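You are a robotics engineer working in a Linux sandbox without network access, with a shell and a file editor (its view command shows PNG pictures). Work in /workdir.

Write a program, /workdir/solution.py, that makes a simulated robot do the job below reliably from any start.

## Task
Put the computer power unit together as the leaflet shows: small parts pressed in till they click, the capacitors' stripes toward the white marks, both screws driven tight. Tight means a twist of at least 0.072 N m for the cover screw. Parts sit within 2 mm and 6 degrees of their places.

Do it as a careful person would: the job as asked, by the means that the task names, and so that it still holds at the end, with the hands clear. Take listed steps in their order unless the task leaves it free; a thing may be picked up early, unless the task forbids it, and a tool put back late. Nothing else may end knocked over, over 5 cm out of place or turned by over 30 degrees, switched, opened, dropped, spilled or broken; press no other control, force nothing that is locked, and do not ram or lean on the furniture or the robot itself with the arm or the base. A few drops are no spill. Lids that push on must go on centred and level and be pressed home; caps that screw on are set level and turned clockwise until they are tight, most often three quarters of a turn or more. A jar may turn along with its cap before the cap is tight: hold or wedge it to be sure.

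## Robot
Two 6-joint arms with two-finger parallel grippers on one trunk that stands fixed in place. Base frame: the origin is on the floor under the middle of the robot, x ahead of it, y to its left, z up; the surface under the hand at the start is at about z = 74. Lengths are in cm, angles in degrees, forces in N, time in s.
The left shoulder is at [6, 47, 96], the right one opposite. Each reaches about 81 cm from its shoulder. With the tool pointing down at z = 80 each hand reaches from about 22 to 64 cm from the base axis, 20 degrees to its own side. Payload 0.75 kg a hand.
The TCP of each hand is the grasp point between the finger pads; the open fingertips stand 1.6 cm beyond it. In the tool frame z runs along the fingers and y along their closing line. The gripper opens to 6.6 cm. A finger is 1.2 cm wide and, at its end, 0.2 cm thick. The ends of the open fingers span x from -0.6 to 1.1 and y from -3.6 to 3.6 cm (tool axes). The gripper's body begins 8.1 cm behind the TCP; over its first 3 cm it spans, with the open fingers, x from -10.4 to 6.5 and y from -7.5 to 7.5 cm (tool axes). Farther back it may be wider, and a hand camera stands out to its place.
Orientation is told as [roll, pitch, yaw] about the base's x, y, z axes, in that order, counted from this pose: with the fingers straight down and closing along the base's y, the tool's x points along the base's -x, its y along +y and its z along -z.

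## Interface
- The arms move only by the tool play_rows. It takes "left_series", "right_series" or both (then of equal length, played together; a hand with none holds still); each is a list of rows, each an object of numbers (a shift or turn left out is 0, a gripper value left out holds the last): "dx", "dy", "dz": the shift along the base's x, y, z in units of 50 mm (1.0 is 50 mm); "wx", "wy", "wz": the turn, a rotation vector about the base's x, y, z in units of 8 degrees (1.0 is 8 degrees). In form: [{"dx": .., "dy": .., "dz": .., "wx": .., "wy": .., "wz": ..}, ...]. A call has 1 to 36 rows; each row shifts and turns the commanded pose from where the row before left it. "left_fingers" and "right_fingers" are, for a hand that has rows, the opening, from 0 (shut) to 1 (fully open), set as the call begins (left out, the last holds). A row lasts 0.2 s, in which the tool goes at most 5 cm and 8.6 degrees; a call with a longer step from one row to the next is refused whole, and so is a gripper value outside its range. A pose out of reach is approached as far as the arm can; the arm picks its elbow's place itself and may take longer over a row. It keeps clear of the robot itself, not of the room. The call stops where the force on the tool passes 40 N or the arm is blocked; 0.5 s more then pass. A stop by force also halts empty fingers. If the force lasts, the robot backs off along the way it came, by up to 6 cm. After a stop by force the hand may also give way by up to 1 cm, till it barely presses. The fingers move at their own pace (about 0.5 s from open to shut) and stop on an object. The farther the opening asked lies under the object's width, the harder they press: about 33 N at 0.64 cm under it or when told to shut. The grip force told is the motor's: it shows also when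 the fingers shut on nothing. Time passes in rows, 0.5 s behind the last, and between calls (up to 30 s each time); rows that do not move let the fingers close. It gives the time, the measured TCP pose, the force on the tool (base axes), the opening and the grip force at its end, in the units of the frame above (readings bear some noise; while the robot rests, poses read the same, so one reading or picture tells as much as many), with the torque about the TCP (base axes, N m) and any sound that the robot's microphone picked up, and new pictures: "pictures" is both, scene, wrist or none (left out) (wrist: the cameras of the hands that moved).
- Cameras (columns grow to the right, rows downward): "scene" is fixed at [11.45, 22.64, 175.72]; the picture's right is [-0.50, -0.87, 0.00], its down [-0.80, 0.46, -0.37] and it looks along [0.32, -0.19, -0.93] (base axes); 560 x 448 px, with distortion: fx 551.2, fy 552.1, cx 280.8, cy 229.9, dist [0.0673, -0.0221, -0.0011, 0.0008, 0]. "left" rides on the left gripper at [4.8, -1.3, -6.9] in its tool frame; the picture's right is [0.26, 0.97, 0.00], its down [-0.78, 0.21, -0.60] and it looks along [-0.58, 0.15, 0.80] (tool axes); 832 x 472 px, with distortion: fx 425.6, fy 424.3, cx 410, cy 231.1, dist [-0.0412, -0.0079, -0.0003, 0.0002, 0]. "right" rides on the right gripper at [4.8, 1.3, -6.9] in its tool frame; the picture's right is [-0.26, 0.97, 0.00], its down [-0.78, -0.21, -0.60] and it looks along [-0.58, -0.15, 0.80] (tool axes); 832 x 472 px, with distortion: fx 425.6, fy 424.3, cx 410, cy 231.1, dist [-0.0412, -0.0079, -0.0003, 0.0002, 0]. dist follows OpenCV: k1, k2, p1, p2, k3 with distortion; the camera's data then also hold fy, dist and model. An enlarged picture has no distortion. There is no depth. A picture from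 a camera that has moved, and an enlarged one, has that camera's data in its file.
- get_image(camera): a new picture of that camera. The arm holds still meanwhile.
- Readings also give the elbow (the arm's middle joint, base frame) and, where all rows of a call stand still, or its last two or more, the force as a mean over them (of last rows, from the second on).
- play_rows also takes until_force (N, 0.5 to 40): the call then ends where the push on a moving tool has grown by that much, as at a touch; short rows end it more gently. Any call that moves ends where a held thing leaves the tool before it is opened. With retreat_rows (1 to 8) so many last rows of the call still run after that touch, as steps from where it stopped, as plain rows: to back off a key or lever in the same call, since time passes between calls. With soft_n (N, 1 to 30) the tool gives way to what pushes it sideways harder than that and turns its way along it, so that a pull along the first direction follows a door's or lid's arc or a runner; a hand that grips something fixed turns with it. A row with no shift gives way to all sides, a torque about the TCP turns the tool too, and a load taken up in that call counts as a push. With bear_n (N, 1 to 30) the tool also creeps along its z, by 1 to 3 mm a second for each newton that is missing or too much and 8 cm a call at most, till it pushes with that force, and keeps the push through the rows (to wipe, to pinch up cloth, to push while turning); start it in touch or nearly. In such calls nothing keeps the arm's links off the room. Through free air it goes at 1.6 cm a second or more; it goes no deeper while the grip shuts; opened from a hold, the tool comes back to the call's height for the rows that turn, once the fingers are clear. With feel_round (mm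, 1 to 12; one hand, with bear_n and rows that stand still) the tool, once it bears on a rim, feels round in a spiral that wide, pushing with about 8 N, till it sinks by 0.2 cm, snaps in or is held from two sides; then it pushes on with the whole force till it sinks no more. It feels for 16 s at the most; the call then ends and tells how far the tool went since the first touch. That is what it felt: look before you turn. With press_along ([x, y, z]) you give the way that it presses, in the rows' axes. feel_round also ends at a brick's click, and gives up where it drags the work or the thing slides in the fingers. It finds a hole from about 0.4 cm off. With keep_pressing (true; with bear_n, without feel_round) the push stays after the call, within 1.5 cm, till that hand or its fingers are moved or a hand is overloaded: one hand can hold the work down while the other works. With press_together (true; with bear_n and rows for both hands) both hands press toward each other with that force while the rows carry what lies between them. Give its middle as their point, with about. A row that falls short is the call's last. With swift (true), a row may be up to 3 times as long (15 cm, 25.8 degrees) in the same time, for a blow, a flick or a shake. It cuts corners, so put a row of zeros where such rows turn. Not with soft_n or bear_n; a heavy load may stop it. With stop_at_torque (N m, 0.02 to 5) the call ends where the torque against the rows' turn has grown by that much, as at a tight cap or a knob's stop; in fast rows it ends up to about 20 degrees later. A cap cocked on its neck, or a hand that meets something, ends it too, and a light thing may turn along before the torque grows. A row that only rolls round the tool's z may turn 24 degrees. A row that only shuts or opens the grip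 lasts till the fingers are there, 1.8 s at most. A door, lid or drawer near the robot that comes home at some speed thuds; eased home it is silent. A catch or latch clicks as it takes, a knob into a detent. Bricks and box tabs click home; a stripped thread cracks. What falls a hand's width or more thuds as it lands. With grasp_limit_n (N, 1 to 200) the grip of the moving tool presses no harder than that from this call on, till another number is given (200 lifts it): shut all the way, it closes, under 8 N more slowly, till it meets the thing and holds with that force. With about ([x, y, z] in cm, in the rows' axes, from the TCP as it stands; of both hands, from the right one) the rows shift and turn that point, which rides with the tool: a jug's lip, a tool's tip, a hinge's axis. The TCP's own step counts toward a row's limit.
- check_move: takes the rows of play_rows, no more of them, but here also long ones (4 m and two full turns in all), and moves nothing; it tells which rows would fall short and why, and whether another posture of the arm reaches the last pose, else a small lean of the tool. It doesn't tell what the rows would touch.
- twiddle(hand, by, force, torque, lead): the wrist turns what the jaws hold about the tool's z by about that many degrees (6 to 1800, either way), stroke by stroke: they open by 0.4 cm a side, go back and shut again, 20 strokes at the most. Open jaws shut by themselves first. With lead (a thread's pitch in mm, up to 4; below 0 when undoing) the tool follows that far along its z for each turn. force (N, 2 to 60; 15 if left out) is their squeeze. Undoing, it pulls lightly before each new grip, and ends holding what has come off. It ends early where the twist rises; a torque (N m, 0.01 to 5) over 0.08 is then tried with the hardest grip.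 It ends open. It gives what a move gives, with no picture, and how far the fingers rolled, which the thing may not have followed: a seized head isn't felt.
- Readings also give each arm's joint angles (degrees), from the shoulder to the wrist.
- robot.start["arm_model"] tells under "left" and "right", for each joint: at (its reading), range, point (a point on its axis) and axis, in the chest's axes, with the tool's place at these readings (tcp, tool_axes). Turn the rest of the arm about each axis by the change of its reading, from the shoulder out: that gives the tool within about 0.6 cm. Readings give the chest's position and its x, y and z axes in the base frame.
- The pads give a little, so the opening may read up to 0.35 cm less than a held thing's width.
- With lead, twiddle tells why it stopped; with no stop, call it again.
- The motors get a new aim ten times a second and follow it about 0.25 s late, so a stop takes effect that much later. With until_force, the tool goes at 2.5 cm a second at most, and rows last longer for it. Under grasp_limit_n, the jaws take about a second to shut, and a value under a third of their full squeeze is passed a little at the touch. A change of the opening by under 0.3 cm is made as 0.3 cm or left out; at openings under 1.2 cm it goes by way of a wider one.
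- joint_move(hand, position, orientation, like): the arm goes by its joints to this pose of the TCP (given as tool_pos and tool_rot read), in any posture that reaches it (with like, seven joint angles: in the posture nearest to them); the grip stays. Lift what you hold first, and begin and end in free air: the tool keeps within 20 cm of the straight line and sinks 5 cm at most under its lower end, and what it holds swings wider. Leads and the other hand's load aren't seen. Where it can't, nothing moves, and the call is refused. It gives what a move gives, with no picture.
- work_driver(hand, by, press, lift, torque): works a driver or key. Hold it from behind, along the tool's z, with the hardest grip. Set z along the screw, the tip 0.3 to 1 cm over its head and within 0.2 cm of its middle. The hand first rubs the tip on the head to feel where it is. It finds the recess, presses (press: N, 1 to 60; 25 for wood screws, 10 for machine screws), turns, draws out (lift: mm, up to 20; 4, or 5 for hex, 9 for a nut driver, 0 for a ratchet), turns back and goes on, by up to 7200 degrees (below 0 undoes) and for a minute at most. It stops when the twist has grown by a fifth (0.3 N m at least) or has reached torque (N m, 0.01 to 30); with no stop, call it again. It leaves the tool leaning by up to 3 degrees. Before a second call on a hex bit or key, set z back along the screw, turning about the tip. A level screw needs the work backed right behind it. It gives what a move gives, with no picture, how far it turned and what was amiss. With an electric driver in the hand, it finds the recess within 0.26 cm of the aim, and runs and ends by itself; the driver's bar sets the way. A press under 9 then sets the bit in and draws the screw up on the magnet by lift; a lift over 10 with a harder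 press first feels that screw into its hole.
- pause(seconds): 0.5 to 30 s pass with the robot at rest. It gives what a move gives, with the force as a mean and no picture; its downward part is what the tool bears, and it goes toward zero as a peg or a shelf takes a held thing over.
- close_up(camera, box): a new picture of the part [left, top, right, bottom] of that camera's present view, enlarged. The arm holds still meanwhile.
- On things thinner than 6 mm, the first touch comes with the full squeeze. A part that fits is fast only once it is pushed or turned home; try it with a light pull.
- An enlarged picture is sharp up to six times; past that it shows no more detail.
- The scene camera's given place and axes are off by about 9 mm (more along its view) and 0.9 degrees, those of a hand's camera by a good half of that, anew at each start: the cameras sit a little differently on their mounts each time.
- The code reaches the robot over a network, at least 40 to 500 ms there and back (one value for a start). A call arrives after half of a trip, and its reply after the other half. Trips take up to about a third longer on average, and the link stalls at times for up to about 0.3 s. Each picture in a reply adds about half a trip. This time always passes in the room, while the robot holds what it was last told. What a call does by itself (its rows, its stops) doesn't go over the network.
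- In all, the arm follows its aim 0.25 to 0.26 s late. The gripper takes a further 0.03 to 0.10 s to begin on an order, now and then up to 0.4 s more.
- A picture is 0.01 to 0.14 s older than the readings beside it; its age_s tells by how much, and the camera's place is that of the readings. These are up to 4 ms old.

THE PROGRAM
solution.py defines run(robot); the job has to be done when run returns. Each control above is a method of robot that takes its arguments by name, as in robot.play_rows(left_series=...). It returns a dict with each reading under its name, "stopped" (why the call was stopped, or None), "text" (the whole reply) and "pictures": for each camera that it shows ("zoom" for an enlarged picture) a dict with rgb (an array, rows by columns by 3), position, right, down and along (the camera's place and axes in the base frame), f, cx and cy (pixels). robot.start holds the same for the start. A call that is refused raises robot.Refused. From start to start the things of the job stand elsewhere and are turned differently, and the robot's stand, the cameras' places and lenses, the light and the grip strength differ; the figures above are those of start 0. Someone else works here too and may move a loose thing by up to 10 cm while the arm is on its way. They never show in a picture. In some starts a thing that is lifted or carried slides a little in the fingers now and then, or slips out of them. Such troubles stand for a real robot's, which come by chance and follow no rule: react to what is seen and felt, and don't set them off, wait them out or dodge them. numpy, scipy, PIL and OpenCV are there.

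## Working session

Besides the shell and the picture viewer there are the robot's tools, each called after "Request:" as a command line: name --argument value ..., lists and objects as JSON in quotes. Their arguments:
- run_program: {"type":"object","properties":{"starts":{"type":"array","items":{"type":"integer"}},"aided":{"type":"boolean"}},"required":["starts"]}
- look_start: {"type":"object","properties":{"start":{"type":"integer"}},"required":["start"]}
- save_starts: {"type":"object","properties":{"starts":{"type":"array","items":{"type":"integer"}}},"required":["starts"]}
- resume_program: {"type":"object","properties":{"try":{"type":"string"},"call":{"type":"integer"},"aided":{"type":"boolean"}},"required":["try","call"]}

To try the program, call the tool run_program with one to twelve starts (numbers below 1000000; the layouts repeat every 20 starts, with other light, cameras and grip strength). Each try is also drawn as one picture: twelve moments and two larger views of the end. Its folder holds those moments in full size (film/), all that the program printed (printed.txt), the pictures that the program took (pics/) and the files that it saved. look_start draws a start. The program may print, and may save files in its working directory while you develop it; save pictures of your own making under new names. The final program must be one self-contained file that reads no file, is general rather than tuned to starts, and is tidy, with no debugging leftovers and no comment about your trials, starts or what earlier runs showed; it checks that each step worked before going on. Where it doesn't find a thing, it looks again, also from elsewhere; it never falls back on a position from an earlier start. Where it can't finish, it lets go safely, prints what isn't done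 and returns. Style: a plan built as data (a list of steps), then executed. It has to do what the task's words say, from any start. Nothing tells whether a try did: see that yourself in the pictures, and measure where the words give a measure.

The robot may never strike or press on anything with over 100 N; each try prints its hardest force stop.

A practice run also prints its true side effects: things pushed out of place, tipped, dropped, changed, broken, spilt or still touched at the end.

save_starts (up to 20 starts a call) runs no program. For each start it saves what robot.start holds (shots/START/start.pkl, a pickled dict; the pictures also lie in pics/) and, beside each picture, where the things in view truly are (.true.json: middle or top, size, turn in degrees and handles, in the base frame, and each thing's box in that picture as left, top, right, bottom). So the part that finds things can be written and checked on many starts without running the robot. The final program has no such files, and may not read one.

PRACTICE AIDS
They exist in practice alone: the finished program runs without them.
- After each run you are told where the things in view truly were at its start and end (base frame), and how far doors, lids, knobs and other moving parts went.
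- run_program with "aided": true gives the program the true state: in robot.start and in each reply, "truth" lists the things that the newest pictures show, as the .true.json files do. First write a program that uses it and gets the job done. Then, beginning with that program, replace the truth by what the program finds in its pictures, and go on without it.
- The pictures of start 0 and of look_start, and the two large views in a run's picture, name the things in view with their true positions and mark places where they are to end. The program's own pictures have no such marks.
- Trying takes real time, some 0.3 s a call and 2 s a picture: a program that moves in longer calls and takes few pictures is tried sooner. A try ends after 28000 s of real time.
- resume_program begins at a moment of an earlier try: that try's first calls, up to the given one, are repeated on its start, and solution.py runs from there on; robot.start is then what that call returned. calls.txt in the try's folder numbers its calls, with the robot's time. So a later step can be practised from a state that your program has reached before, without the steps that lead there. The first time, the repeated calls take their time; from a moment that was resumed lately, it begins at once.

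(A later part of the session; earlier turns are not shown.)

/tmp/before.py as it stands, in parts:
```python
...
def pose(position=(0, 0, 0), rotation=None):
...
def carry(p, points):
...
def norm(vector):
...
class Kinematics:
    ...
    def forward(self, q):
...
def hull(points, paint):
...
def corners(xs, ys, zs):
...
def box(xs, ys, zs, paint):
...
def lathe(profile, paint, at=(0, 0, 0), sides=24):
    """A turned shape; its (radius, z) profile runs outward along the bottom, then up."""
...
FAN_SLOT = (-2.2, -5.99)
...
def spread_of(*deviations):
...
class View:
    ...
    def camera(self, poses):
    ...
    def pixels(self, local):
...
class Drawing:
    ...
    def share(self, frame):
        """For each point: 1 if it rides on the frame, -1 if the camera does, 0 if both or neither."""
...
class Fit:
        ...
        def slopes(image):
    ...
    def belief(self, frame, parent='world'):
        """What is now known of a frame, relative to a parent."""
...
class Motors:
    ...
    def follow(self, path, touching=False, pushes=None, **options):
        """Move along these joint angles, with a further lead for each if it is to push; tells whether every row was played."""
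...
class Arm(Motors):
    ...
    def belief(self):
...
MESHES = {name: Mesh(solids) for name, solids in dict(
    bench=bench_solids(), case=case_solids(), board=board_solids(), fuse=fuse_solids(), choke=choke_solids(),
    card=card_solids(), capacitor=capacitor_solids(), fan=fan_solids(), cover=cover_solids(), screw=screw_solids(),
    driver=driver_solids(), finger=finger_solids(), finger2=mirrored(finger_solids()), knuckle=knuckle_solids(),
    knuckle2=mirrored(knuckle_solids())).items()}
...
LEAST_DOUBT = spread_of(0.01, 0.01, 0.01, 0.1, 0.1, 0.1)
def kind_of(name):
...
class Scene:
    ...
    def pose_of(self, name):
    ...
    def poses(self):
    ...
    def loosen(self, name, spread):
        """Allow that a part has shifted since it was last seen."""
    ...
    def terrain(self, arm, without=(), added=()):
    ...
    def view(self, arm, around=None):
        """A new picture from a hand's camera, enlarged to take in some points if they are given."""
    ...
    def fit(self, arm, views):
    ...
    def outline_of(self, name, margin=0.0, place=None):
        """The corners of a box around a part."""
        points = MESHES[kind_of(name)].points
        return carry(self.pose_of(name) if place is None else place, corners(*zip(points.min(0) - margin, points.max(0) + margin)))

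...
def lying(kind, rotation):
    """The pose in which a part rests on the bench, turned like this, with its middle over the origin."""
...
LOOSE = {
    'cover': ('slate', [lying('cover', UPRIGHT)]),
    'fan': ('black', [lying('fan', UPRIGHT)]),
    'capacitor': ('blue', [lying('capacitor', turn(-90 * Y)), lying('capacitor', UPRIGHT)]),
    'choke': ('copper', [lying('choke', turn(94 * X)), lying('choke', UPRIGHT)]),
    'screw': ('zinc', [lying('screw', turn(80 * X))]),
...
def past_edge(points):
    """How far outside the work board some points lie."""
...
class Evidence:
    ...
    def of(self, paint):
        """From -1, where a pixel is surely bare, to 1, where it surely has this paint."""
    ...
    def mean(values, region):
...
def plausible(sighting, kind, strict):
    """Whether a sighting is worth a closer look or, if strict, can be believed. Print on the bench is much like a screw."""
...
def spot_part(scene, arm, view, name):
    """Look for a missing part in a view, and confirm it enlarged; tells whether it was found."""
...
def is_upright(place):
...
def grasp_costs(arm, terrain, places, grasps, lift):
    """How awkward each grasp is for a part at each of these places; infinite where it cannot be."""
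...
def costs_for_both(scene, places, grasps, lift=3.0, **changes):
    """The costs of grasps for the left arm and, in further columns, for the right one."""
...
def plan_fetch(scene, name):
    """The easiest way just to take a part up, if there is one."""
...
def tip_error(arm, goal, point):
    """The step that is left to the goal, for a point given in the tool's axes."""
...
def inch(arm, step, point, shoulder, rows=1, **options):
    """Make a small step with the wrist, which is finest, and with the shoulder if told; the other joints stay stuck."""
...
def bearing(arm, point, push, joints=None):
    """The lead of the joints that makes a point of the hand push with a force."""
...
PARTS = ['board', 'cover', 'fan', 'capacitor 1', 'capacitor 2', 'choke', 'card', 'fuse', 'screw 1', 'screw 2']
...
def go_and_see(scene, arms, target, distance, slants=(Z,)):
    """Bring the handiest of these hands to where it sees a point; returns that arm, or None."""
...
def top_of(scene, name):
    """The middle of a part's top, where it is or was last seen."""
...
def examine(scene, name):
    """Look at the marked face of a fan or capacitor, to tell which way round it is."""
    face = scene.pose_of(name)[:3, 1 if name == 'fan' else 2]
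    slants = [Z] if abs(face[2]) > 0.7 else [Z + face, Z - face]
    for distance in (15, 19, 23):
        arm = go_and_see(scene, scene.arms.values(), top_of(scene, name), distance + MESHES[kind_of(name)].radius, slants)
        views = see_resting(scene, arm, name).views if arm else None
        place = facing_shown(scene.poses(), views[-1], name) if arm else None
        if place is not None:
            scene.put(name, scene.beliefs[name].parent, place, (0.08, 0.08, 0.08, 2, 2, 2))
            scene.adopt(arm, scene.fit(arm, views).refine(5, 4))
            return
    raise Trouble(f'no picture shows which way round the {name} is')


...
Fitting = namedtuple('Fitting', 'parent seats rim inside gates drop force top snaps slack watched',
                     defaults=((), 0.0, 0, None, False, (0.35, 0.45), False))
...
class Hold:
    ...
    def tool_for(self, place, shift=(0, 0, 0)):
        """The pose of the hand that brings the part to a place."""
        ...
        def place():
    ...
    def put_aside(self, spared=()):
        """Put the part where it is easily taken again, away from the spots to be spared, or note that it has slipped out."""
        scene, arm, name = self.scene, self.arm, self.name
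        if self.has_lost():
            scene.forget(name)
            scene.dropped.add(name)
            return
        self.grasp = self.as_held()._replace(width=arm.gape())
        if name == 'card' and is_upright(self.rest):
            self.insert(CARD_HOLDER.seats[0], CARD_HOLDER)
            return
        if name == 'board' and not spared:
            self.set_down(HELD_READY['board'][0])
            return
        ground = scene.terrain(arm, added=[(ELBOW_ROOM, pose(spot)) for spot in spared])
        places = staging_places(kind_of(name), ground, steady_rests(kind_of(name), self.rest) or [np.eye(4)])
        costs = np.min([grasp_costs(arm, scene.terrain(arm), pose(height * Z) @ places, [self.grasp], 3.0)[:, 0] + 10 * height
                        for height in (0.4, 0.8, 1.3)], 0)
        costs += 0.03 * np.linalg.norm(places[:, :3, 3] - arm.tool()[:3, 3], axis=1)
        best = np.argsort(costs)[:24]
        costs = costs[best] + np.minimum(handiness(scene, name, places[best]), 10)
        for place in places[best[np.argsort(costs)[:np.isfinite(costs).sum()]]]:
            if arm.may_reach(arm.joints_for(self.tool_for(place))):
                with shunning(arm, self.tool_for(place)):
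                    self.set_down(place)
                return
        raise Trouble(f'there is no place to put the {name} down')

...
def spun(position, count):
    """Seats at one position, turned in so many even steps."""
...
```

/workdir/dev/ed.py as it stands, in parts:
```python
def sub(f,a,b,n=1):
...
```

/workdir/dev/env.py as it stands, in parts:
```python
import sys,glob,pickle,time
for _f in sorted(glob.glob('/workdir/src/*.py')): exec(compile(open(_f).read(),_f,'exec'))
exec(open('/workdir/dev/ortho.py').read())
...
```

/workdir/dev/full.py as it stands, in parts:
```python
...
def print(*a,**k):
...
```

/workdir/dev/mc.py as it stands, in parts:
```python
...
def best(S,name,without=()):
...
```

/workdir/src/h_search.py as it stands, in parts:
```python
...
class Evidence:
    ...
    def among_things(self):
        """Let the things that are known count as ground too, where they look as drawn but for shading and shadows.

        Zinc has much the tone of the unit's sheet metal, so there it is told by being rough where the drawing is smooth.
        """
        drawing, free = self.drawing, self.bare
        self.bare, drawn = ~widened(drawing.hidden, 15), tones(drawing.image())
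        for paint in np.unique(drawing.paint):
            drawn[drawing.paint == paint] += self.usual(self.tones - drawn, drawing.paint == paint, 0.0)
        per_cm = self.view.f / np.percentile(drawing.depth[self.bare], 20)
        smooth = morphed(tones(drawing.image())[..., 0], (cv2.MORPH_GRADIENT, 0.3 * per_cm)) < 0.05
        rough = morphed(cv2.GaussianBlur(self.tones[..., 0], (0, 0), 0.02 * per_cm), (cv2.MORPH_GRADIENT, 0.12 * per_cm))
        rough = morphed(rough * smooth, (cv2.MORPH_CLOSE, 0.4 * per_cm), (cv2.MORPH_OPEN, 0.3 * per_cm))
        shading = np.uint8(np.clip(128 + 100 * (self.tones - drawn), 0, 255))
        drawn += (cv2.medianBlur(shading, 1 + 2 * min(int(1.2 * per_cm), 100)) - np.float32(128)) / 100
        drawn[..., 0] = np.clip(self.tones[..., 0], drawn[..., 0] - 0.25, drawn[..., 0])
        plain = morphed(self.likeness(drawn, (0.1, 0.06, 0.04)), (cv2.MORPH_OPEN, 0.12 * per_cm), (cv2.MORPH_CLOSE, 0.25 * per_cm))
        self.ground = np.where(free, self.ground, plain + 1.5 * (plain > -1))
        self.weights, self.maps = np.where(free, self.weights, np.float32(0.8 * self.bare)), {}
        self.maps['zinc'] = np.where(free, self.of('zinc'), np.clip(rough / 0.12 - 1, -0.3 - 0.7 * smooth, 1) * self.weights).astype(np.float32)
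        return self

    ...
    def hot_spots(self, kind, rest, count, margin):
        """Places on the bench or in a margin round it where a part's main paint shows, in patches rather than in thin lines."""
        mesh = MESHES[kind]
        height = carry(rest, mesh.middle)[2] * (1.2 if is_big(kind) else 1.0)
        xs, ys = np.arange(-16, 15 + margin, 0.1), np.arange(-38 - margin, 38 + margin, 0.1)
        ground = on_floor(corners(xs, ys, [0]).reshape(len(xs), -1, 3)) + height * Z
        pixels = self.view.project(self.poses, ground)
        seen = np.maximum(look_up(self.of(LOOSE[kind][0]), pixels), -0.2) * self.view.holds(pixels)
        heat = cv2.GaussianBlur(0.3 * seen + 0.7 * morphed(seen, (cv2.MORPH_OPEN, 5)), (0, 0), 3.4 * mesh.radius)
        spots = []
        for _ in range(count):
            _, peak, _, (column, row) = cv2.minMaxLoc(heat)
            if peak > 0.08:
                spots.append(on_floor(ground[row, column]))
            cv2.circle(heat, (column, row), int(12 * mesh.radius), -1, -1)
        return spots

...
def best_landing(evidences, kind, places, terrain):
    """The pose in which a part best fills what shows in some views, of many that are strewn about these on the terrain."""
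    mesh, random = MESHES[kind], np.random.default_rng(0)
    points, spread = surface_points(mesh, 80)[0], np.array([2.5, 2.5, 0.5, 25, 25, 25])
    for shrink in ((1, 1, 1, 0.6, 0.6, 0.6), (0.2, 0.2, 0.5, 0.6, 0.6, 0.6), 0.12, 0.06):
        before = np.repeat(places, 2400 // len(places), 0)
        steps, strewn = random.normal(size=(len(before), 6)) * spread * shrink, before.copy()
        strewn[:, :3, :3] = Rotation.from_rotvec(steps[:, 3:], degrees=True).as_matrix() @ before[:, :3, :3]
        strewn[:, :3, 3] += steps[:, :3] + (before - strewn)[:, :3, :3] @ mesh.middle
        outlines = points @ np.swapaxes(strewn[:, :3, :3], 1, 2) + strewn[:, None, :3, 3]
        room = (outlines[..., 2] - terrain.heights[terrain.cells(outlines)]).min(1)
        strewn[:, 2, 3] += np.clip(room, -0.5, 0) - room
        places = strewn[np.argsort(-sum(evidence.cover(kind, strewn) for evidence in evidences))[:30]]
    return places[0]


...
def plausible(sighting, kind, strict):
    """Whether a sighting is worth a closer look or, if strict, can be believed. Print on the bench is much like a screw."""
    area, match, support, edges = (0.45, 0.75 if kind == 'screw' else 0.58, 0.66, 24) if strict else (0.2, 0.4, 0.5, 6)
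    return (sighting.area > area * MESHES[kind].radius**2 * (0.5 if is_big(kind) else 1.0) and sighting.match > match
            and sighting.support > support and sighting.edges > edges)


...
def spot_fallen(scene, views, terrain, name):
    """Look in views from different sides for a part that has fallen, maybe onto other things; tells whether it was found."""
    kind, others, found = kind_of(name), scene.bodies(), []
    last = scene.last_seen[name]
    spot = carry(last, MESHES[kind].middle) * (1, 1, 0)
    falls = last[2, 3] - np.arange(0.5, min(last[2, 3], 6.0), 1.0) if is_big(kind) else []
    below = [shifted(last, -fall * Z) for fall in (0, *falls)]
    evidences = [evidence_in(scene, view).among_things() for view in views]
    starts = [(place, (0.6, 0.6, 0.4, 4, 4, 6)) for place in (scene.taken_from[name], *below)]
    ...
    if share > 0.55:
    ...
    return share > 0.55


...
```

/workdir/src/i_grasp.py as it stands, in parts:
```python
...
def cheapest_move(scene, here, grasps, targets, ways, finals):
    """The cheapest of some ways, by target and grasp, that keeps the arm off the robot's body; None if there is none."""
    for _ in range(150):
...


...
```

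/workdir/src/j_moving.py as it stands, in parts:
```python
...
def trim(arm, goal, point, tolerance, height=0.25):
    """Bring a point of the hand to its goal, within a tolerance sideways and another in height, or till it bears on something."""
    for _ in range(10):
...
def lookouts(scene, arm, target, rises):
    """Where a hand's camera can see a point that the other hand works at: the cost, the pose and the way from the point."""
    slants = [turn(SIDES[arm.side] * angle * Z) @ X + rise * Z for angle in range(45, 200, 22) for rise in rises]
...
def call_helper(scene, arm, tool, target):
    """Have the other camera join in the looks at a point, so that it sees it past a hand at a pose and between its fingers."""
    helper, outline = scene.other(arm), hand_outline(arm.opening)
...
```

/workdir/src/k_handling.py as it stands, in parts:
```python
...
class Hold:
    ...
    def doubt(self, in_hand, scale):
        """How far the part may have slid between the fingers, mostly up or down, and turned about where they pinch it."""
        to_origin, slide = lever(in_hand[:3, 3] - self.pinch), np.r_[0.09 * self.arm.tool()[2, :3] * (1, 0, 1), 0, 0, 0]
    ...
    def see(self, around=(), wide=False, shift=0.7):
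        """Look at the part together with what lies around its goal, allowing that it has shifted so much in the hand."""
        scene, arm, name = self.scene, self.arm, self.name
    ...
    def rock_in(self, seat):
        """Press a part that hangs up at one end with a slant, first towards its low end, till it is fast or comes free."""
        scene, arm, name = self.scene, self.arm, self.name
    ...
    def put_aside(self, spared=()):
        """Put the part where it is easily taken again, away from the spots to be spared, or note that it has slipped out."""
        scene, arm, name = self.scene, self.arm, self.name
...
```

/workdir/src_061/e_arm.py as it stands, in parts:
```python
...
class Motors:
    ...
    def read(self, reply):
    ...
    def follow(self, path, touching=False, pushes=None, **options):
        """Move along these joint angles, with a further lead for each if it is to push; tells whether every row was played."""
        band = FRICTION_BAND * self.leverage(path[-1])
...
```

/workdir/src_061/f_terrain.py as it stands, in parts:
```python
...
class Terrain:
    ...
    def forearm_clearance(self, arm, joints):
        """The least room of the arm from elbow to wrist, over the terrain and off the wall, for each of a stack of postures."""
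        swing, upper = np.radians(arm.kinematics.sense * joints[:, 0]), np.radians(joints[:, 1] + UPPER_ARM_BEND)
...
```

```bash
cd /workdir && cat > /tmp/wrap.py <<'EOF'
exec(open('/workdir/dev/ed.py').read())
import glob,tokenize,io,re
docs=[
('e_arm.py','Move along these joint angles, with a further lead for each if it is to push; tells whether every row was played.','Move along these joint angles, with a further lead for each to push; tells whether all rows were played.'),
('f_terrain.py','The least room of the arm from elbow to wrist, over the terrain and off the wall, for each of a stack of postures.','For each of a stack of postures, the forearm\'s least room over the terrain and off the wall.'),
('h_search.py',"Zinc has much the tone of the unit's sheet metal, so there it is told by being rough where the drawing is smooth.","Zinc has much the tone of sheet metal, so there it is told by being rough where the drawing is smooth."),
('h_search.py',"Places on the bench or in a margin round it where a part's main paint shows, in patches rather than in thin lines.","Places on the bench or in a margin round it where a part's main paint shows in patches, not thin lines."),
('h_search.py','The pose in which a part best fills what shows in some views, of many that are strewn about these on the terrain.','The pose in which a part best fills what shows in some views, of many strewn about these on the terrain.'),
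('h_search.py','Whether a sighting is worth a closer look or, if strict, can be believed. Print on the bench is much like a screw.','Whether a sighting is worth a closer look or, if strict, can be believed. Print is much like a screw.'),
('h_search.py','Look in views from different sides for a part that has fallen, maybe onto other things; tells whether it was found.','Look in views from different sides for a fallen part, also on other things; tells whether it was found.'),
('i_grasp.py',"The cheapest of some ways, by target and grasp, that keeps the arm off the robot's body; None if there is none.","The cheapest of some ways, by target and grasp, that keeps the arm off the robot's body, if any does."),
('j_moving.py','Bring a point of the hand to its goal, within a tolerance sideways and another in height, or till it bears on something.','Bring a point of the hand to its goal, within tolerances sideways and in height, or till it touches.'),
('j_moving.py',"Where a hand's camera can see a point that the other hand works at: the cost, the pose and the way from the point.","Where a hand's camera sees a point that the other hand works at: cost, pose and the way from the point."),
('j_moving.py','Have the other camera join in the looks at a point, so that it sees it past a hand at a pose and between its fingers.','Have the other camera join in the looks at a point, past a hand at a pose and between its fingers.'),
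('k_handling.py','How far the part may have slid between the fingers, mostly up or down, and turned about where they pinch it.','How far the part may have slid between the fingers, mostly up or down, and turned about their pinch.'),
('k_handling.py','Look at the part together with what lies around its goal, allowing that it has shifted so much in the hand.','Look at the part and at what lies around its goal, allowing that it has shifted so much in the hand.'),
('k_handling.py','Press a part that hangs up at one end with a slant, first towards its low end, till it is fast or comes free.','Press a part that hangs up at one end aslant, first towards its low end, till it is fast or comes free.'),
('k_handling.py','Put the part where it is easily taken again, away from the spots to be spared, or note that it has slipped out.','Put the part where it is easily taken again, away from spots to be spared, or note that it slipped out.'),
]
for f,a,b in docs: sub(f,a,b)
def breaks(src):
    """for each line: (column to break at, indent of the rest, depth, kind)"""
    out={}; stack=[]
    toks=[t for t in tokenize.generate_tokens(io.StringIO(src).readline)]
    for t,nx in zip(toks,toks[1:]):
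        if t.type==tokenize.OP and t.string in '([{': stack.append(t.end[1])
        elif t.type==tokenize.OP and t.string in ')]}': stack.pop()
        if stack and nx.start[0]==t.end[0]:
            if t.string==',': out.setdefault(t.end[0],[]).append((nx.start[1],stack[-1],len(stack),0))
            elif nx.string in('for','if') and nx.type==tokenize.NAME: out.setdefault(t.end[0],[]).append((nx.start[1],stack[-1],len(stack),-0.5 if nx.string=='for' else -0.3))
    return out
for f in sorted(glob.glob('/workdir/src/*.py')):
    src=open(f).read(); L=src.split('\n'); B=breaks(src)
    for i,l in enumerate(L):
        if len(l)<=120: continue
        ok=[(d+k+0.002*abs(c-100)+0.6*(ind>62),c,ind) for c,ind,d,k in B.get(i+1,[]) if c<=121 and ind+len(l)-c<=120 and d<=2 and ind<=66]
        if not ok: print(f.split('/')[-1],i+1,l); continue
        _,c,ind=min(ok); L[i]=l[:c].rstrip()+'\n'+' '*ind+l[c:]
    open(f,'w').write('\n'.join(L))
EOF
rm -rf src_pre && cp -r src src_pre && python3 /tmp/wrap.py; echo ------; diff -r src_pre src | grep '^>' | grep -v '"""' | cut -c3-
```

```text
d_vision.py 241         rows = np.hstack([self.share(name)[:, None] * np.c_[across, np.radians(np.cross(world - poses[name][:3, 3], across))]
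g_scene.py 135             self.beliefs[name] = new._replace(spread=new.spread + LEAST_DOUBT * (np.diag(new.spread) < 0.98 * np.diag(old.spread)))
h_search.py 94         self.maps['zinc'] = np.where(free, self.of('zinc'), np.clip(rough / 0.12 - 1, -0.3 - 0.7 * smooth, 1) * self.weights).astype(np.float32)
h_search.py 247             scene.beliefs[name] = best.belief._replace(spread=best.belief.spread + spread_of(0.15, 0.15, 0.02, 0.5, 0.5, 1))
j_moving.py 221         if name not in scene.beliefs and kind_of(name) not in given_up and not spot_part(scene, arm, fit.views[0], name):
k_handling.py 281         costs = np.min([grasp_costs(arm, scene.terrain(arm), pose(height * Z) @ places, [self.grasp], 3.0)[:, 0] + 10 * height
m_plan.py 30      Fitting('case', spun((*FAN_SLOT, 0.25), 1), rim=4.8, inside=3.5, gates=[(0, 0.45, 8.7)], drop=2.2, force=20, top=(0, 0, 8.02),
------
        reach = np.where((reach > 8.0) & (reach < UPPER_ARM + FOREARM + 0.3),
                         np.minimum(reach, UPPER_ARM + FOREARM - 0.01), np.nan)
            hull([(x, y, level[2]) for level in (low, high) for x in level[:2] for y in (-half_width, half_width)],
                 paint)]
    solids = box((-0.09, 0.09), (-1.8, 1.8), (0.61, 4.63),
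                 'green') + box((-0.09, 0.09), (-1.76, 1.76), (0, 0.61), 'brass')
    stripe = [radius * way + z * Z for way in arc
              for radius, z in ((1.11, 0.3), (1.11, 4.03), (0.76, 0.3), (0.76, 4.03))]
    solids = placed(box((-7.19, 7.19), (-7.81, 7.81), (-0.15, 0), 'slate') + twice(dot(*SCREW_HOLE, 0.01, 0.3, 'hole')),
                    (0, 0, 7.76))
    return lathe([(0, -0.06), (0.08, -0.06), (0.24, 0.08), (0.24, 1.18), (0.44, 1.18), (0.44, 1.46),
                  (0.34, 1.56), (0, 1.56)],
        rays = np.concatenate([(pixels - self.centre) / self.f, np.ones(pixels.shape[:-1] + (1,))],
                              -1) @ camera[:3, :3].T
        return (axes[:2] - (local[:, :2] / local[:, 2:])[:, :,
                                                         None] * axes[2]) * (self.view.f / local[:, 2])[:, None, None]
        offset = steps[2:-2][best] + np.clip((after - before) / np.maximum(2 * (2 * here - before - after), 1e-6),
                                             -0.5, 0.5)
        return Fit(self.views, self.bodies, poses,
                   [belief if old.frame == belief.frame else old for old in self.beliefs])
            soft = cv2.GaussianBlur(cv2.resize(image, None, fx=0.5, fy=0.5, interpolation=cv2.INTER_AREA),
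                                    (0, 0), scale / 2)
        return np.array([1, norm((self.kinematics.forward(joints)[:3, 3] - self.kinematics.shoulder)[:2]) / 50,
                         1, 1, 1, 1])
        tools = [self.kinematics.forward(q + GRAVITY_SAG * self.leverage(q))
                 for q in [self.joints + self.lead, *commands]]
        cost = (np.maximum(35 - stretch,
                           0) / 20)**2 + (np.maximum(24 - stretch, 0) / 3.5)**2 + (joints[..., 3] / 150)**2
    for leans, (near, far) in itertools.product([(0, 0), (-0.7, 0), (0, -0.7)],
                                                [(2, 3), (2, 2), (1, 2), (1, 1), (0, 1), (0, 0)]):
        self.beliefs = {name: Belief(name, 'world', place, spread_of(*doubt))
                        for name, (place, doubt) in HELD_READY.items()}
        return Fit(views, self.bodies(), self.poses(),
                   [*(hand.belief() for hand in (arm, *self.helpers)), *self.beliefs.values()])
            again = max((fit.supposing(rival).refine(8, 4) for rival in rivals),
                        key=lambda other: other.support(focus)[0])
        return carry(self.pose_of(name)
                     if place is None else place, corners(*zip(points.min(0) - margin, points.max(0) + margin)))
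               'orange': (0.6, 0.3, 0.12), 'ochre': (0.6, 0.35, 0.15), 'black': (0.5, 0.11, 0.04),
               'slate': (0.55, 0.11, 0.04)}
        image = cv2.morphologyEx(image, operation,
                                 cv2.getStructuringElement(cv2.MORPH_ELLIPSE, (1 + 2 * int(size / 2),) * 2))
        Zinc has much the tone of sheet metal, so there it is told by being rough where the drawing is smooth.
        rough = morphed(cv2.GaussianBlur(self.tones[..., 0], (0, 0), 0.02 * per_cm),
                        (cv2.MORPH_GRADIENT, 0.12 * per_cm))
        plain = morphed(self.likeness(drawn, (0.1, 0.06, 0.04)), (cv2.MORPH_OPEN, 0.12 * per_cm),
                        (cv2.MORPH_CLOSE, 0.25 * per_cm))
    inside, outside = (cv2.distanceTransform(np.uint8(mask), cv2.DIST_L2,
                                             3) * drawing.depth[mine].mean() / drawing.view.f
    places = [evidence.best_place(kind, rest, spot, yaws)
              for yaws in np.arange(0, 180 if kind == 'cover' else 360, 15).reshape(2, -1)]
    return max((sighting_near(evidence, others, name, place, resting_doubt(kind), is_big(kind)) for place in places),
               key=merit)
        if not plausible(hunch, kind,
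                         False) or past_edge(spot) > margin + 0.5 or any(norm(spot - other) < 1.5 for other in tried):
    turned = belief._replace(mean=belief.mean @ inverse(fit.poses[name]) @ place,
                             spread=belief.spread + np.outer(spin, spin))
Grip = namedtuple('Grip', 'point axes width depths lean slides up skews bulky risk',
                  defaults=((0.0,), Z, (0,), False, 0.0))
    ends = top._replace(point=mesh.middle, axes=[along], width=np.ptp(mesh.points @ along),
                        risk=2.0 * (kind == 'screw'))
    return [*(top._replace(point=spot, axes=rolled, depths=(0.35, 0.2, 0.05), skews=range(-40, 41, 8))
              for spot in spots),
    return [lying(kind,
                  place[:3, :3])] * (not is_upright(place)) + [rest for rest in LOOSE[kind][1] if is_upright(rest)]
    return np.hstack([grasp_costs(arm, scene.terrain(arm, **changes), places, grasps, lift)
                      for arm in scene.arms.values()])
    if not arm.follow([*arch(arm.joints, raised, 0),
                       *arch(raised, arm.kinematics.backward(for_side(tool, arm.side)), 3)]):
    choices = [(cost + penalty, tool, unit((tool @ arm.mount)[:3, 3] - target))
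               for distance, penalty in ((28, 0), (38, 0), (48, 6))
        arm = go_and_see(scene, scene.arms.values(), spot, 13 + 1.5 * reach, [side]
                         if side is Z else [side + 0.7 * way for way in (X, -X, Y, -Y)])
        arm = go_and_see(scene, scene.arms.values(), top_of(scene, name), distance + MESHES[kind_of(name)].radius,
                         slants)
PROBES = 0.16 * np.array([(0, 0), (0, 0), (1, 0), (-1, 0), (0, 1), (0, -1), (2, 0), (-2, 0), (1, 1),
                          (-1, -1), (1, -1), (-1, 1)])
        return scale**2 * to_origin @ (spread_of(0.02, 0.03, 0.02, 0.7, 3.0,
                                                 0.7) + np.outer(slide, slide)) @ to_origin.T
        inch(arm, tip_error(arm, self.tool_for(place, -0.15 * Z), pinch) * (0, 0, 1, 1, 1, 1), pinch,
             True, 4, touching=True)
        scene.put(name, 'world', shifted(place, (scene.pose_of(name) - place)[:3, 3] * (1, 1, 0)),
                  resting_doubt(kind_of(name)))
    loose = [other
             for other in PARTS if other != name and other in scene.beliefs and scene.beliefs[other].parent == 'world']
        move = np.isfinite(costs_for_both(scene, here[None], grasps,
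                                          without=[other])).any() and plan_fetch(scene, other)
    return arm.follow(path, force > 0, np.array([bearing(arm, point, -force * Z, joints) for joints in path])
                      if force else None)
    scene.put(name, 'cover', scene.pose_of('cover') @ pose(hole_of(scene, name) + height * Z),
              (0.03, 0.03, 0.05, 0.5, 0.5, 0.5))
        stroke = best_stroke(heading_costs(arm, terrain, centre(0.5), finger_hold(lean)[0], 2.2),
                             range(50, 171, 20), 300)
                self.arm.follow([self.arm.joints] * 3, True,
                                np.array([bearing(self.arm, self.tip(), -DRIVING_FORCE * Z)] * 3))
SCREW_SEATS = [seat for sign in (1, -1)
               for seat in spun((sign * SCREW_HOLE[0], sign * SCREW_HOLE[1], COVER_TOP - 0.72), 24)]
```

```bash
cd /workdir && grep -n -A1 "^    solids = box((-0.09" src/c_models.py; grep -n -B1 -A3 "return lathe(\[(0, -0.06)" src/c_models.py; grep -n -B2 -A3 "rays = np.concatenate" src/d_vision.py; grep -n -A2 "rows = np.hstack(\[self.share" src/d_vision.py; grep -n -B1 -A3 "cost = (np.maximum(35" src/f_terrain.py; grep -n -B1 -A3 "inside, outside = " src/h_search.py; grep -n -B3 -A12 "if not plausible(hunch" src/h_search.py; grep -n -B4 -A2 "return arm.follow(path, force > 0" src/l_screws.py; grep -n -B3 -A2 "return np.array(\[1, norm" src/e_arm.py; sed -n 33,39p src/c_models.py
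```

```text
126:    solids = box((-0.09, 0.09), (-1.8, 1.8), (0.61, 4.63),
127-                 'green') + box((-0.09, 0.09), (-1.76, 1.76), (0, 0.61), 'brass')
158-def screw_solids():
159:    return lathe([(0, -0.06), (0.08, -0.06), (0.24, 0.08), (0.24, 1.18), (0.44, 1.18), (0.44, 1.46),
160-                  (0.34, 1.56), (0, 1.56)],
161-                 'zinc')
162-
77-        camera = self.camera(poses)
78-        pixels = np.asarray(pixels, float)
79:        rays = np.concatenate([(pixels - self.centre) / self.f, np.ones(pixels.shape[:-1] + (1,))],
80-                              -1) @ camera[:3, :3].T
81-        return camera[:3, 3] + rays * ((height - camera[2, 3]) / np.minimum(rays[..., 2:], -1e-3))
82-
244:        rows = np.hstack([self.share(name)[:, None] * np.c_[across, np.radians(np.cross(world - poses[name][:3, 3], across))]
245-                          for name in names])
246-        return rows.T @ (rows * self.weight[:, None]), rows.T @ (self.weight * self.miss)
104-        usable = (slack > 3) & (stretch > 14) & (joints[..., 4] > 12)
105:        cost = (np.maximum(35 - stretch,
106-                           0) / 20)**2 + (np.maximum(24 - stretch, 0) / 3.5)**2 + (joints[..., 3] / 150)**2
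107-        cost += (np.maximum(15 - slack, 0) / 12)**2 + (np.maximum(30 - joints[..., 4], 0) / 18)**2
108-    return np.where(usable, cost, np.inf)
191-    shown = sum(evidence.of(list(PAINTS)[paint]) * (drawing.paint == paint) for paint in np.unique(drawing.paint[mine]))
192:    inside, outside = (cv2.distanceTransform(np.uint8(mask), cv2.DIST_L2,
193-                                             3) * drawing.depth[mine].mean() / drawing.view.f
194-                       for mask in (mine, ~mine))
195-    spill = mean(evidence.of(LOOSE[kind_of(name)][0]), (outside > 0.15) & (outside < 0.6))
245-    tried = []
246-    for hunch in sorted(hunches, key=merit, reverse=True):
247-        spot = on_floor(carry(hunch.belief.mean, MESHES[kind].middle))
248:        if not plausible(hunch, kind,
249-                         False) or past_edge(spot) > margin + 0.5 or any(norm(spot - other) < 1.5 for other in tried):
250-            continue
251-        tried.append(spot)
252-        close = evidence_in(scene, scene.view(arm, scene.outline_of(name, 2.0, hunch.belief.mean)))
253-        best = max((sighting_on_bench(scene, close, name, rest, spot) for rest in rests), key=merit)
254-        if plausible(best, kind, True):
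255-            scene.beliefs[name] = best.belief._replace(spread=best.belief.spread + spread_of(0.15, 0.15, 0.02, 0.5, 0.5, 1))
256-            return True
257-    return False
258-
259-
260-def rolled_level(place):
36-def swing(arm, centre, hold, start, end, point=None, force=0.0):
37-    """Turn a hold about an upright axis from one heading to another, bearing down with a point of the hand if told."""
38-    angles = np.linspace(start, end, int(abs(end - start) / 6) + 2)[1:]
39-    path = arm.joints_for(np.array([about(centre, angle, hold) for angle in angles]))
40:    return arm.follow(path, force > 0, np.array([bearing(arm, point, -force * Z, joints) for joints in path])
41-                      if force else None)
42-
62-
63-    def leverage(self, joints):
64-        """How much each joint is loaded, against a hand that is 50 cm out."""
65:        return np.array([1, norm((self.kinematics.forward(joints)[:3, 3] - self.kinematics.shoulder)[:2]) / 50,
66-                         1, 1, 1, 1])
67-

def leaf(half_width, levels, paint):
    """A bent strip; levels give its inner x, outer x and height."""
    return [solid for low, high in zip(levels, levels[1:]) for solid in
            hull([(x, y, level[2]) for level in (low, high) for x in level[:2] for y in (-half_width, half_width)],
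                 paint)]
```

```bash
cd /workdir && cat > /tmp/w2.py <<'EOF'
exec(open('/workdir/dev/ed.py').read())
import re
def rs(f,start,end,new):
    f='/workdir/src/'+f; s=open(f).read(); assert s.count(start)==1,(f,start,s.count(start)); i=s.index(start); j=s.index(end,i)+len(end); open(f,'w').write(s[:i]+new+s[j:])
rs('c_models.py',"    return [solid for low, high in zip(levels, levels[1:]) for solid in\n","paint)]",
"""    rings = [[(x, y, level[2]) for x in level[:2] for y in (-half_width, half_width)] for level in levels]
    return [solid for low, high in zip(rings, rings[1:]) for solid in hull(low + high, paint)]""")
rs('c_models.py',"    solids = box((-0.09, 0.09), (-1.8, 1.8)","'brass')",
"""    solids = box((-0.09, 0.09), (-1.8, 1.8), (0.61, 4.63), 'green')
    solids += box((-0.09, 0.09), (-1.76, 1.76), (0, 0.61), 'brass')""")
rs('c_models.py',"    return lathe([(0, -0.06)","'zinc')",
"""    shank, head = [(0, -0.06), (0.08, -0.06), (0.24, 0.08), (0.24, 1.18)], [(0.44, 1.18), (0.44, 1.46), (0.34, 1.56)]
    return lathe([*shank, *head, (0, 1.56)], 'zinc')""")
rs('d_vision.py',"        rays = np.concatenate([(pixels - self.centre)",".T",
"""        rays = np.concatenate([(pixels - self.centre) / self.f, np.ones(pixels.shape[:-1] + (1,))], -1)
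        rays = rays @ camera[:3, :3].T""")
rs('d_vision.py',"        return (axes[:2] - (local[:, :2]","[:, None, None]",
"""        slopes, scales = local[:, :2] / local[:, 2:], self.view.f / local[:, 2]
        return (axes[:2] - slopes[:, :, None] * axes[2]) * scales[:, None, None]""")
rs('d_vision.py',"        offset = steps[2:-2][best]","0.5, 0.5)",
"""        vertex = (after - before) / np.maximum(2 * (2 * here - before - after), 1e-6)
        offset = steps[2:-2][best] + np.clip(vertex, -0.5, 0.5)""")
rs('d_vision.py',"        rows = np.hstack([self.share(name)","for name in names])",
"""        turns = {name: np.radians(np.cross(world - poses[name][:3, 3], across)) for name in names}
        rows = np.hstack([self.share(name)[:, None] * np.c_[across, turns[name]] for name in names])""")
rs('e_arm.py',"        return np.array([1, norm(","1, 1, 1, 1])",
"""        reach = norm((self.kinematics.forward(joints)[:3, 3] - self.kinematics.shoulder)[:2])
        return np.array([1, reach / 50, 1, 1, 1, 1])""")
rs('f_terrain.py',"        cost = (np.maximum(35","150)**2",
"""        cost = (np.maximum(35 - stretch, 0) / 20)**2 + (np.maximum(24 - stretch, 0) / 3.5)**2
        cost += (joints[..., 3] / 150)**2""")
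rs('g_scene.py',"            self.beliefs[name] = new._replace(spread=new.spread + LEAST","spread)))",
"""            seen = np.diag(new.spread) < 0.98 * np.diag(old.spread)
            self.beliefs[name] = new._replace(spread=new.spread + LEAST_DOUBT * seen)""")
rs('g_scene.py',"        points = MESHES[kind_of(name)].points\n        return carry(self.pose_of(name)","margin)))",
"""        points, place = MESHES[kind_of(name)].points, self.pose_of(name) if place is None else place
        return carry(place, corners(*zip(points.min(0) - margin, points.max(0) + margin)))""")
rs('h_search.py',"        self.maps['zinc'] = ","astype(np.float32)",
"""        grainy = np.clip(rough / 0.12 - 1, -0.3 - 0.7 * smooth, 1) * self.weights
        self.maps['zinc'] = np.where(free, self.of('zinc'), grainy).astype(np.float32)""")
rs('h_search.py',"    inside, outside = (cv2.dist","(mine, ~mine))",
"""    pixel = drawing.depth[mine].mean() / drawing.view.f
    inside, outside = (cv2.distanceTransform(np.uint8(mask), cv2.DIST_L2, 3) * pixel for mask in (mine, ~mine))""")
rs('h_search.py',"        if not plausible(hunch, kind,","in tried):",
"""        known = any(norm(spot - other) < 1.5 for other in tried)
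        if known or not plausible(hunch, kind, False) or past_edge(spot) > margin + 0.5:""")
rs('h_search.py',"            scene.beliefs[name] = best.belief._replace(spread=best.belief.spread + spread_of(0.15","0.5, 1))",
"""            scene.beliefs[name] = best.belief
            scene.loosen(name, spread_of(0.15, 0.15, 0.02, 0.5, 0.5, 1))""")
rs('i_grasp.py',"    return [lying(kind,\n","is_upright(rest)]",
"""    upright = [rest for rest in LOOSE[kind][1] if is_upright(rest)]
    return upright if is_upright(place) else [lying(kind, place[:3, :3]), *upright]""")
rs('j_moving.py',"        if name not in scene.beliefs and kind_of(name) not in given_up","name):",
"""        wanted = name not in scene.beliefs and kind_of(name) not in given_up
        if wanted and not spot_part(scene, arm, fit.views[0], name):""")
rs('j_moving.py',"        arm = go_and_see(scene, scene.arms.values(), spot, 13","(X, -X, Y, -Y)])",
"""        slants = [side] if side is Z else [side + 0.7 * way for way in (X, -X, Y, -Y)]
        arm = go_and_see(scene, scene.arms.values(), spot, 13 + 1.5 * reach, slants)""")
rs('j_moving.py',"    for distance in (15, 19, 23):\n","slants)",
"""    for distance in MESHES[kind_of(name)].radius + np.array([15, 19, 23]):
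        arm = go_and_see(scene, scene.arms.values(), top_of(scene, name), distance, slants)""")
rs('k_handling.py',"        return scale**2 * to_origin","to_origin.T",
"""        spread = spread_of(0.02, 0.03, 0.02, 0.7, 3.0, 0.7) + np.outer(slide, slide)
        return scale**2 * to_origin @ spread @ to_origin.T""")
rs('k_handling.py',"        inch(arm, tip_error(arm, self.tool_for(place, -0.15","touching=True)",
"""        step = tip_error(arm, self.tool_for(place, -0.15 * Z), pinch) * (0, 0, 1, 1, 1, 1)
        inch(arm, step, pinch, True, 4, touching=True)""")
rs('k_handling.py',"        costs = np.min([grasp_costs(arm, scene.terrain(arm), pose(height","1.3)], 0)",
"""        terrain = scene.terrain(arm)
        costs = np.min([grasp_costs(arm, terrain, pose(height * Z) @ places, [self.grasp], 3.0)[:, 0] + 10 * height
                        for height in (0.4, 0.8, 1.3)], 0)""")
rs('k_handling.py',"    loose = [other\n","== 'world']",
"""    loose = [other for other in PARTS
             if other != name and other in scene.beliefs and scene.beliefs[other].parent == 'world']""")
rs('k_handling.py',"        move = np.isfinite(costs_for_both(scene, here[None], grasps,\n","plan_fetch(scene, other)",
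"""        in_the_way = np.isfinite(costs_for_both(scene, here[None], grasps, without=[other])).any()
        move = in_the_way and plan_fetch(scene, other)""")
rs('l_screws.py',"    return arm.follow(path, force > 0","else None)",
"""    pushes = np.array([bearing(arm, point, -force * Z, joints) for joints in path]) if force else None
    return arm.follow(path, force > 0, pushes)""")
rs('m_plan.py',"     Fitting('case', spun((*FAN_SLOT","0.8))),",
"""     Fitting('case', spun((*FAN_SLOT, 0.25), 1), rim=4.8, inside=3.5, gates=[(0, 0.45, 8.7)], drop=2.2, force=20,
             top=(0, 0, 8.02), slack=(0.38, 0.8))),""")
EOF
python3 /tmp/w2.py && awk 'length>120 {print FILENAME":"FNR": "$0}' src/*.py; python3 build.py; python3 - <<'EOF'
import numpy as np
A={};B={}
exec(open('/tmp/before.py').read(),A); exec(open('/workdir/solution.py').read(),B)
for k in A['MESHES']:
    a,b=A['MESHES'][k],B['MESHES'][k]; assert np.array_equal(a.points,b.points) and np.array_equal(a.faces,b.faces),k
print('meshes same')
EOF
python3 -m pyflakes solution.py 2>&1 | head; cat src/l_screws.py
```

```text
meshes same
python3.13: No module named pyflakes
# ---------------------------------------------------------------- screws
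# The fingertips run a screw down, which takes many turns; the driver then tightens it. Both work
# in clockwise strokes about the screw's axis, with the hand leaning where the screw is far away.

HEADINGS = np.arange(0, 360, 5)
SPINS = np.array([pose(rotation=turn(angle * Z)) for angle in HEADINGS])
COVER_TOP, SHANK, HEAD_TOP, PITCH, FREE_RUN = 7.76, 1.18, 1.56, 0.07, 2300
TUBE_MOUTH, HANDLE_HEIGHT, HANDLE_WIDTH, DRIVER_LEAN = 7.54, 16.3, 3.3, 55
DRIVING_FORCE, TIGHT_TWIST = 10, 0.25
Stroke = namedtuple('Stroke', 'cost first span')


def about(centre, angle, hold):
    """The tool pose that a hold has on an upright axis through centre, at a heading."""
    return pose(centre, turn(angle * Z)) @ hold


def heading_costs(arm, terrain, centre, hold, opening, lift=1.0):
    """How awkward a hold is at each of the headings. A joint that whirls is hard to steer."""
    tools = pose(centre) @ SPINS @ hold
    joints, cost = arm.joints_for(tools), stance_costs(arm, terrain, tools, opening, lift)
    with np.errstate(invalid='ignore'):
        jump = np.abs(joints - np.roll(joints, 1, 0)).max(1)
        return np.where(jump < 20, cost + (jump / 12)**2, np.inf)


def best_stroke(costs, spans, haste):
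    """The stroke that best weighs an easy way and an easy start against a long span."""
    strokes = []
    for span in spans:
        total = np.mean([np.roll(costs, k) for k in range(span // 5 + 1)], 0) + 1.5 * costs + haste / span
        strokes.append(Stroke(total.min(), HEADINGS[np.argmin(total)], span))
    return min(strokes)


def swing(arm, centre, hold, start, end, point=None, force=0.0):
    """Turn a hold about an upright axis from one heading to another, bearing down with a point of the hand if told."""
    angles = np.linspace(start, end, int(abs(end - start) / 6) + 2)[1:]
    path = arm.joints_for(np.array([about(centre, angle, hold) for angle in angles]))
    pushes = np.array([bearing(arm, point, -force * Z, joints) for joints in path]) if force else None
    return arm.follow(path, force > 0, pushes)


def hole_of(scene, name):
    """The cover's hole that a screw stands in, in the cover's axes."""
    return np.sign(scene.beliefs[name].mean[0, 3] * SCREW_HOLE[0]) * np.array([*SCREW_HOLE, 0])


def reckon_screw(scene, name, turned):
    """Believe a screw to stand in its hole, as deep as that many degrees have taken it."""
    height = COVER_TOP - SHANK + max(FREE_RUN - turned, 0) / 360 * PITCH
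    scene.put(name, 'cover', scene.pose_of('cover') @ pose(hole_of(scene, name) + height * Z),
              (0.03, 0.03, 0.05, 0.5, 0.5, 0.5))


def finger_hold(lean):
    """The tool pose for pinching a head on the z axis with the fingertips on z = 0, and the point that pinches."""
    rotation, pinch = tool_rotation(0, lean), FINGERTIP + lean / 70 * X
    rise = (0.5 - abs(lean) / 70) * abs(math.sin(math.radians(lean)))
    return pose(rise * Z - rotation @ pinch, rotation), pinch


def run_down(scene, name):
    """Turn a screw in with the fingertips till it is finger-tight; they slip on it from then on."""
    def centre(height):
        return carry(scene.pose_of('cover'), hole_of(scene, name) + (COVER_TOP + height) * Z)

    def offer(arm, terrain, lean):
        stroke = best_stroke(heading_costs(arm, terrain, centre(0.5), finger_hold(lean)[0], 2.2),
                             range(50, 171, 20), 300)
        return stroke.cost + (lean / 30)**2, stroke, arm, lean

    terrains = [(arm, scene.terrain(arm, [name])) for arm in scene.arms.values()]
    offers = [offer(arm, terrain, lean) for arm, terrain in terrains for lean in (0, 15, -15, 25, -25, 35, -35)]
    cost, (_, first, span), arm, lean = min(offers, key=lambda entry: entry[0])
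    if np.isinf(cost):
        raise Trouble(f'no hand can turn the {name}')
    (hold, pinch), turned, misses = finger_hold(lean), 0.0, 0
    travel(scene, arm, about(centre(2.5), first, hold), 2.2)
    while turned < 1.15 * FREE_RUN:
        reckon_screw(scene, name, turned)
        scene.look(arm, scene.outline_of(name, 1.0), not turned)
        trim(arm, about(centre(0.3), first, hold), pinch, 0.08, 0.25)
        lower(arm, about(centre(-0.2), first, hold), pinch, 2)
        arm.set_opening(0.0, 4)
        gained = 0.0
        if 0.6 < arm.opening < 1.0:
            swing(arm, centre(-0.05), hold, first, first - span, pinch, 2.0)
            gained = span + tip_error(arm, about(centre(0), first - span, hold), pinch)[5]
        arm.set_opening(2.2, 3)
        swing(arm, centre(0.6), hold, first - gained, first)
        turned, misses = turned + max(gained - 5, 0), 0 if gained > 20 else misses + 1
        if misses > 5:
            glide(arm, about(centre(3.0), first, hold))
            scene.forget(name)
            raise Trouble(f'the fingers get no grip on the {name}')
    reckon_screw(scene, name, turned)
    scene.loosen(name, spread_of(0, 0, 0.25, 0, 0, 0))
    scene.look(arm, scene.outline_of(name, 1.0), False)
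    proud = scene.beliefs[name].mean[2, 3] - (COVER_TOP - SHANK)
    glide(arm, about(centre(3.0), first, hold))
    reckon_screw(scene, name, turned)
    if proud > 0.24:
        raise Trouble(f'the {name} has not gone down')
    return True


def screw_in(scene, name, fitting):
    """Bring a screw a move closer to its hole; once it stands there, run it down. Tells whether it is down."""
    return install(scene, name, fitting) and run_down(scene, name)


class Driver(Hold):
    """The screwdriver, held aslant in the right hand. The left hand's camera watches its tip."""

    def __init__(self, scene, angle):
        """Take the driver from its tube, at a heading that is a given one to within quarter turns, or at any."""
        arm, handle = scene.arms['right'], HANDLE_HEIGHT * Z
        scene.loosen('driver', spread_of(0.2, 0.2, 0.05, 1.5, 1.5, 0))
        if go_and_see(scene, [arm], carry(scene.pose_of('driver'), handle), 24, [Z - Y, Z - X]):
            scene.look(arm, scene.outline_of('driver', 2.0), True, 'driver')
        hold, place = pose(handle, tool_rotation(0, DRIVER_LEAN)) @ pose(-0.2 * X), scene.pose_of('driver')
        costs = heading_costs(arm, scene.terrain(arm), place[:3, 3], hold, 5.0, TUBE_MOUTH + 4)
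        if angle is not None:
            costs += (wrapped(4 * (HEADINGS - angle)) / 8)**2
        self.helper, self.taken_at = scene.arms['left'], HEADINGS[np.argmin(costs)]
        tool = about((0, 0, 0), self.taken_at - heading(place[:3, 0]), hold)
        super().__init__(scene, arm, 'driver', Grasp(tool, handle, tool[:3, 1], HANDLE_WIDTH, HANDLE_WIDTH, 0))
        if not self.pick():
            touch_down(arm, shifted(arm.tool(), -3.0 * Z), self.pinch)
            self.let_go('world')
            scene.put('driver', 'world', self.rest, HELD_READY['driver'][1])
            raise Trouble('the driver has slid in the fingers')

    def grips(self):
        return HANDLE_WIDTH - 1.2 < self.arm.opening < HANDLE_WIDTH + 0.25

    def tip(self):
        return self.in_hand()[:3, 3]

    def hold(self):
        """The tool pose that stands the driver upright on the origin."""
        up = self.in_hand()[:3, 2]
        across = unit(Y - up * up[1])
        rotation = np.array([np.cross(across, up), across, up])
        return pose(-rotation @ self.tip(), rotation)

    def look(self, target, shift, wide=False):
        """Look at the tip and a target under it, allowing that the driver has shifted so much in the hand."""
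        scene, arm = self.scene, self.arm
        arm.crept(arm.read, scene.robot.pause(seconds=0.5))
        if not self.grips():
            raise Trouble('the driver has slipped')
        scene.loosen('driver', self.doubt(self.in_hand(), shift) + spread_of(0.03, 0.03, 0.03, 0.1, 0.1, 0.1))
        around = np.vstack([target + corners(*[(-1.5, 1.5)] * 3), scene.pose_of('driver')[:3, 3] + 3 * Z])
        share, count = scene.look(self.helper, around, wide, 'driver', 1.0 if wide else 0.55).support('driver')
        if share < 0.45 and count > 10:
            raise Trouble('the driver has turned in the fingers')

    def watch(self, target):
        """Bring the helper's camera to see the tip over a target from two sides in turn."""
        scene, helper = self.scene, self.helper
        choices = lookouts(scene, helper, target, (0.7, 1.2))
        pairs = [(choices[j][0] + choices[k][0] + 40 * max(choices[j][2] @ choices[k][2] - 0.8, 0), k, j)
                 for j, k in itertools.combinations_with_replacement(range(len(choices)), 2)]
        lengthwise = np.r_[0.4 * self.in_hand()[:3, 2], 0, 0, 0]
        scene.loosen('driver', spread_of(0.2, 0.2, 0.2, 0.5, 0.5, 0.1) + np.outer(lengthwise, lengthwise))
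        for shift, k in zip((0.7, 0.0), min(pairs, default=())[1:]):
            carry_to(scene, helper, choices[k][1], FULL_OPENING)
            helper.unsettle(0.2)
            self.look(target, shift, True)

    def seat(self, head, angle):
        """Lower the tip into the recess of the head that head() locates, and press on it."""
        def goal(height):
            return about(head() + height * Z, angle, self.hold())

        for _ in range(6):
            for height in (0.35, 0.15):
                trim(self.arm, goal(height), self.tip(), 0.07, 0.2)
                self.look(head(), 0.03)
            lower(self.arm, goal(-0.45), self.tip())
            self.look(head(), 0.1)
            miss = self.scene.pose_of('driver')[:3, 3] - head()
            if norm(miss[:2]) < 0.15 and -0.45 < miss[2] < 0.05:
                self.arm.follow([self.arm.joints] * 3, True,
                                np.array([bearing(self.arm, self.tip(), -DRIVING_FORCE * Z)] * 3))
                self.look(head(), 0.3)
                return
            glide(self.arm, goal(0.8))
            self.look(head(), 0.15)
        raise Trouble('the driver does not find the recess')

    def twists(self, centre, first, span, force):
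        """Turn clockwise in small steps, as far as the arm reaches; yields each heading and the twist read there."""
        hold = self.hold()
        for angle in range(first - 5, first - span - 1, -5):
            if not self.arm.joints_for(about(centre, angle, hold))[2] > UPPER_ARM_BEND + 8:
                return
            swing(self.arm, centre, hold, angle + 5, angle, self.tip(), force)
            yield angle, self.arm.reply['right_moment'][2]

    def stroke(self, head):
        """Drive a screw by one stroke; returns whether it came tight, and how far the hand turned.

        The joints' friction shows in the twist, so the stroke is first made in free air.
        """
        scene, arm = self.scene, self.arm
        costs = heading_costs(arm, scene.terrain(arm), head() + 0.5 * Z, self.hold(), HANDLE_WIDTH)
        cost, first, span = best_stroke(costs, range(30, 131, 10), 400)
        if np.isinf(cost):
            raise Trouble('the driver does not reach the screw')
        travel(scene, arm, about(head() + 1.5 * Z, first, self.hold()))
        idle = dict(self.twists(head() + 1.5 * Z, first, span, 0.0))
        swing(arm, head() + 1.5 * Z, self.hold(), min(idle, default=first), first)
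        self.watch(head())
        self.seat(head, first)
        park(scene, self.helper)
        tight, angle, before = False, first, 0.0
        for angle, twist in self.twists(head() - 0.3 * Z, first, first - min(idle, default=first), DRIVING_FORCE):
            twist -= max(idle[angle], np.median(list(idle.values())))
            tight, before = min(twist, before + 0.1) > TIGHT_TWIST, twist
            if tight:
                break
        swing(arm, head() - 0.3 * Z, self.hold(), angle, angle + 10, self.tip(), 3.0)
        self.draw_out(angle + 10)
        return tight, first - angle

    def draw_out(self, angle):
        """Lift the bit out of the recess, turning it to and fro under a growing pull if it sticks."""
        arm, start = self.arm, self.scene.pose_of('driver')[:3, 3]
        for count in range(8):
            arm.ease()
            goal = about(start + (0.9 + 0.4 * count) * Z, angle - 4 * (count % 2), self.hold())
            arm.follow(straight(arm, arm.tool(), goal, 0.3), True)
            if self.scene.pose_of('driver')[2, 3] > start[2] + 0.6:
                glide(arm, shifted(arm.tool(), 1.2 * Z))
                return
        raise Trouble('the bit does not come out of the screw')

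    def put_aside(self):
        """Stand the driver in its tube, turned as it was. If it has slipped out, it is looked for there."""
        scene, arm, stand = self.scene, self.arm, np.array([*DRIVER_STAND, 0])
        if self.has_lost():
            scene.put('driver', 'world', self.rest, HELD_READY['driver'][1])
            return

        def goal(height):
            return about(stand + height * Z, self.taken_at, self.hold())

        travel(scene, arm, goal(TUBE_MOUTH + 1.5))
        self.watch(stand + TUBE_MOUTH * Z)
        for _ in range(4):
            trim(arm, goal(TUBE_MOUTH + 0.6), self.tip(), 0.1)
            lower(arm, goal(TUBE_MOUTH - 0.9), self.tip())
            self.look(stand + TUBE_MOUTH * Z, 0.1)
            miss = scene.pose_of('driver')[:3, 3] - stand
            if norm(miss[:2]) < 0.6 and miss[2] < TUBE_MOUTH - 0.4:
                break
            glide(arm, goal(TUBE_MOUTH + 1.0))
            self.look(stand + TUBE_MOUTH * Z, 0.3)
        else:
            raise Trouble('the driver does not find its tube')
        park(scene, self.helper)
        glide(arm, goal(0.7))
        lower(arm, goal(-0.1), self.tip())
        self.let_go('world')
        glide(arm, shifted(arm.tool(), 4.0 * Z))


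def tighten(scene, name):
    """Drive a screw till its twist rises.

    The bit takes the cross only every quarter turn. Where a stroke is shorter than that, the driver
    is taken anew, so that the next stroke goes on where the last one ended.
    """
    angle = None

    def attempt(scene):
        nonlocal angle
        driver = scene.hold or Driver(scene, angle)
        for _ in range(4):
            tight, span = driver.stroke(lambda: carry(scene.pose_of(name), HEAD_TOP * Z))
            if tight or span < 100:
                break
        angle = driver.taken_at + span - 10
        return tight

    persist(scene, attempt)
```

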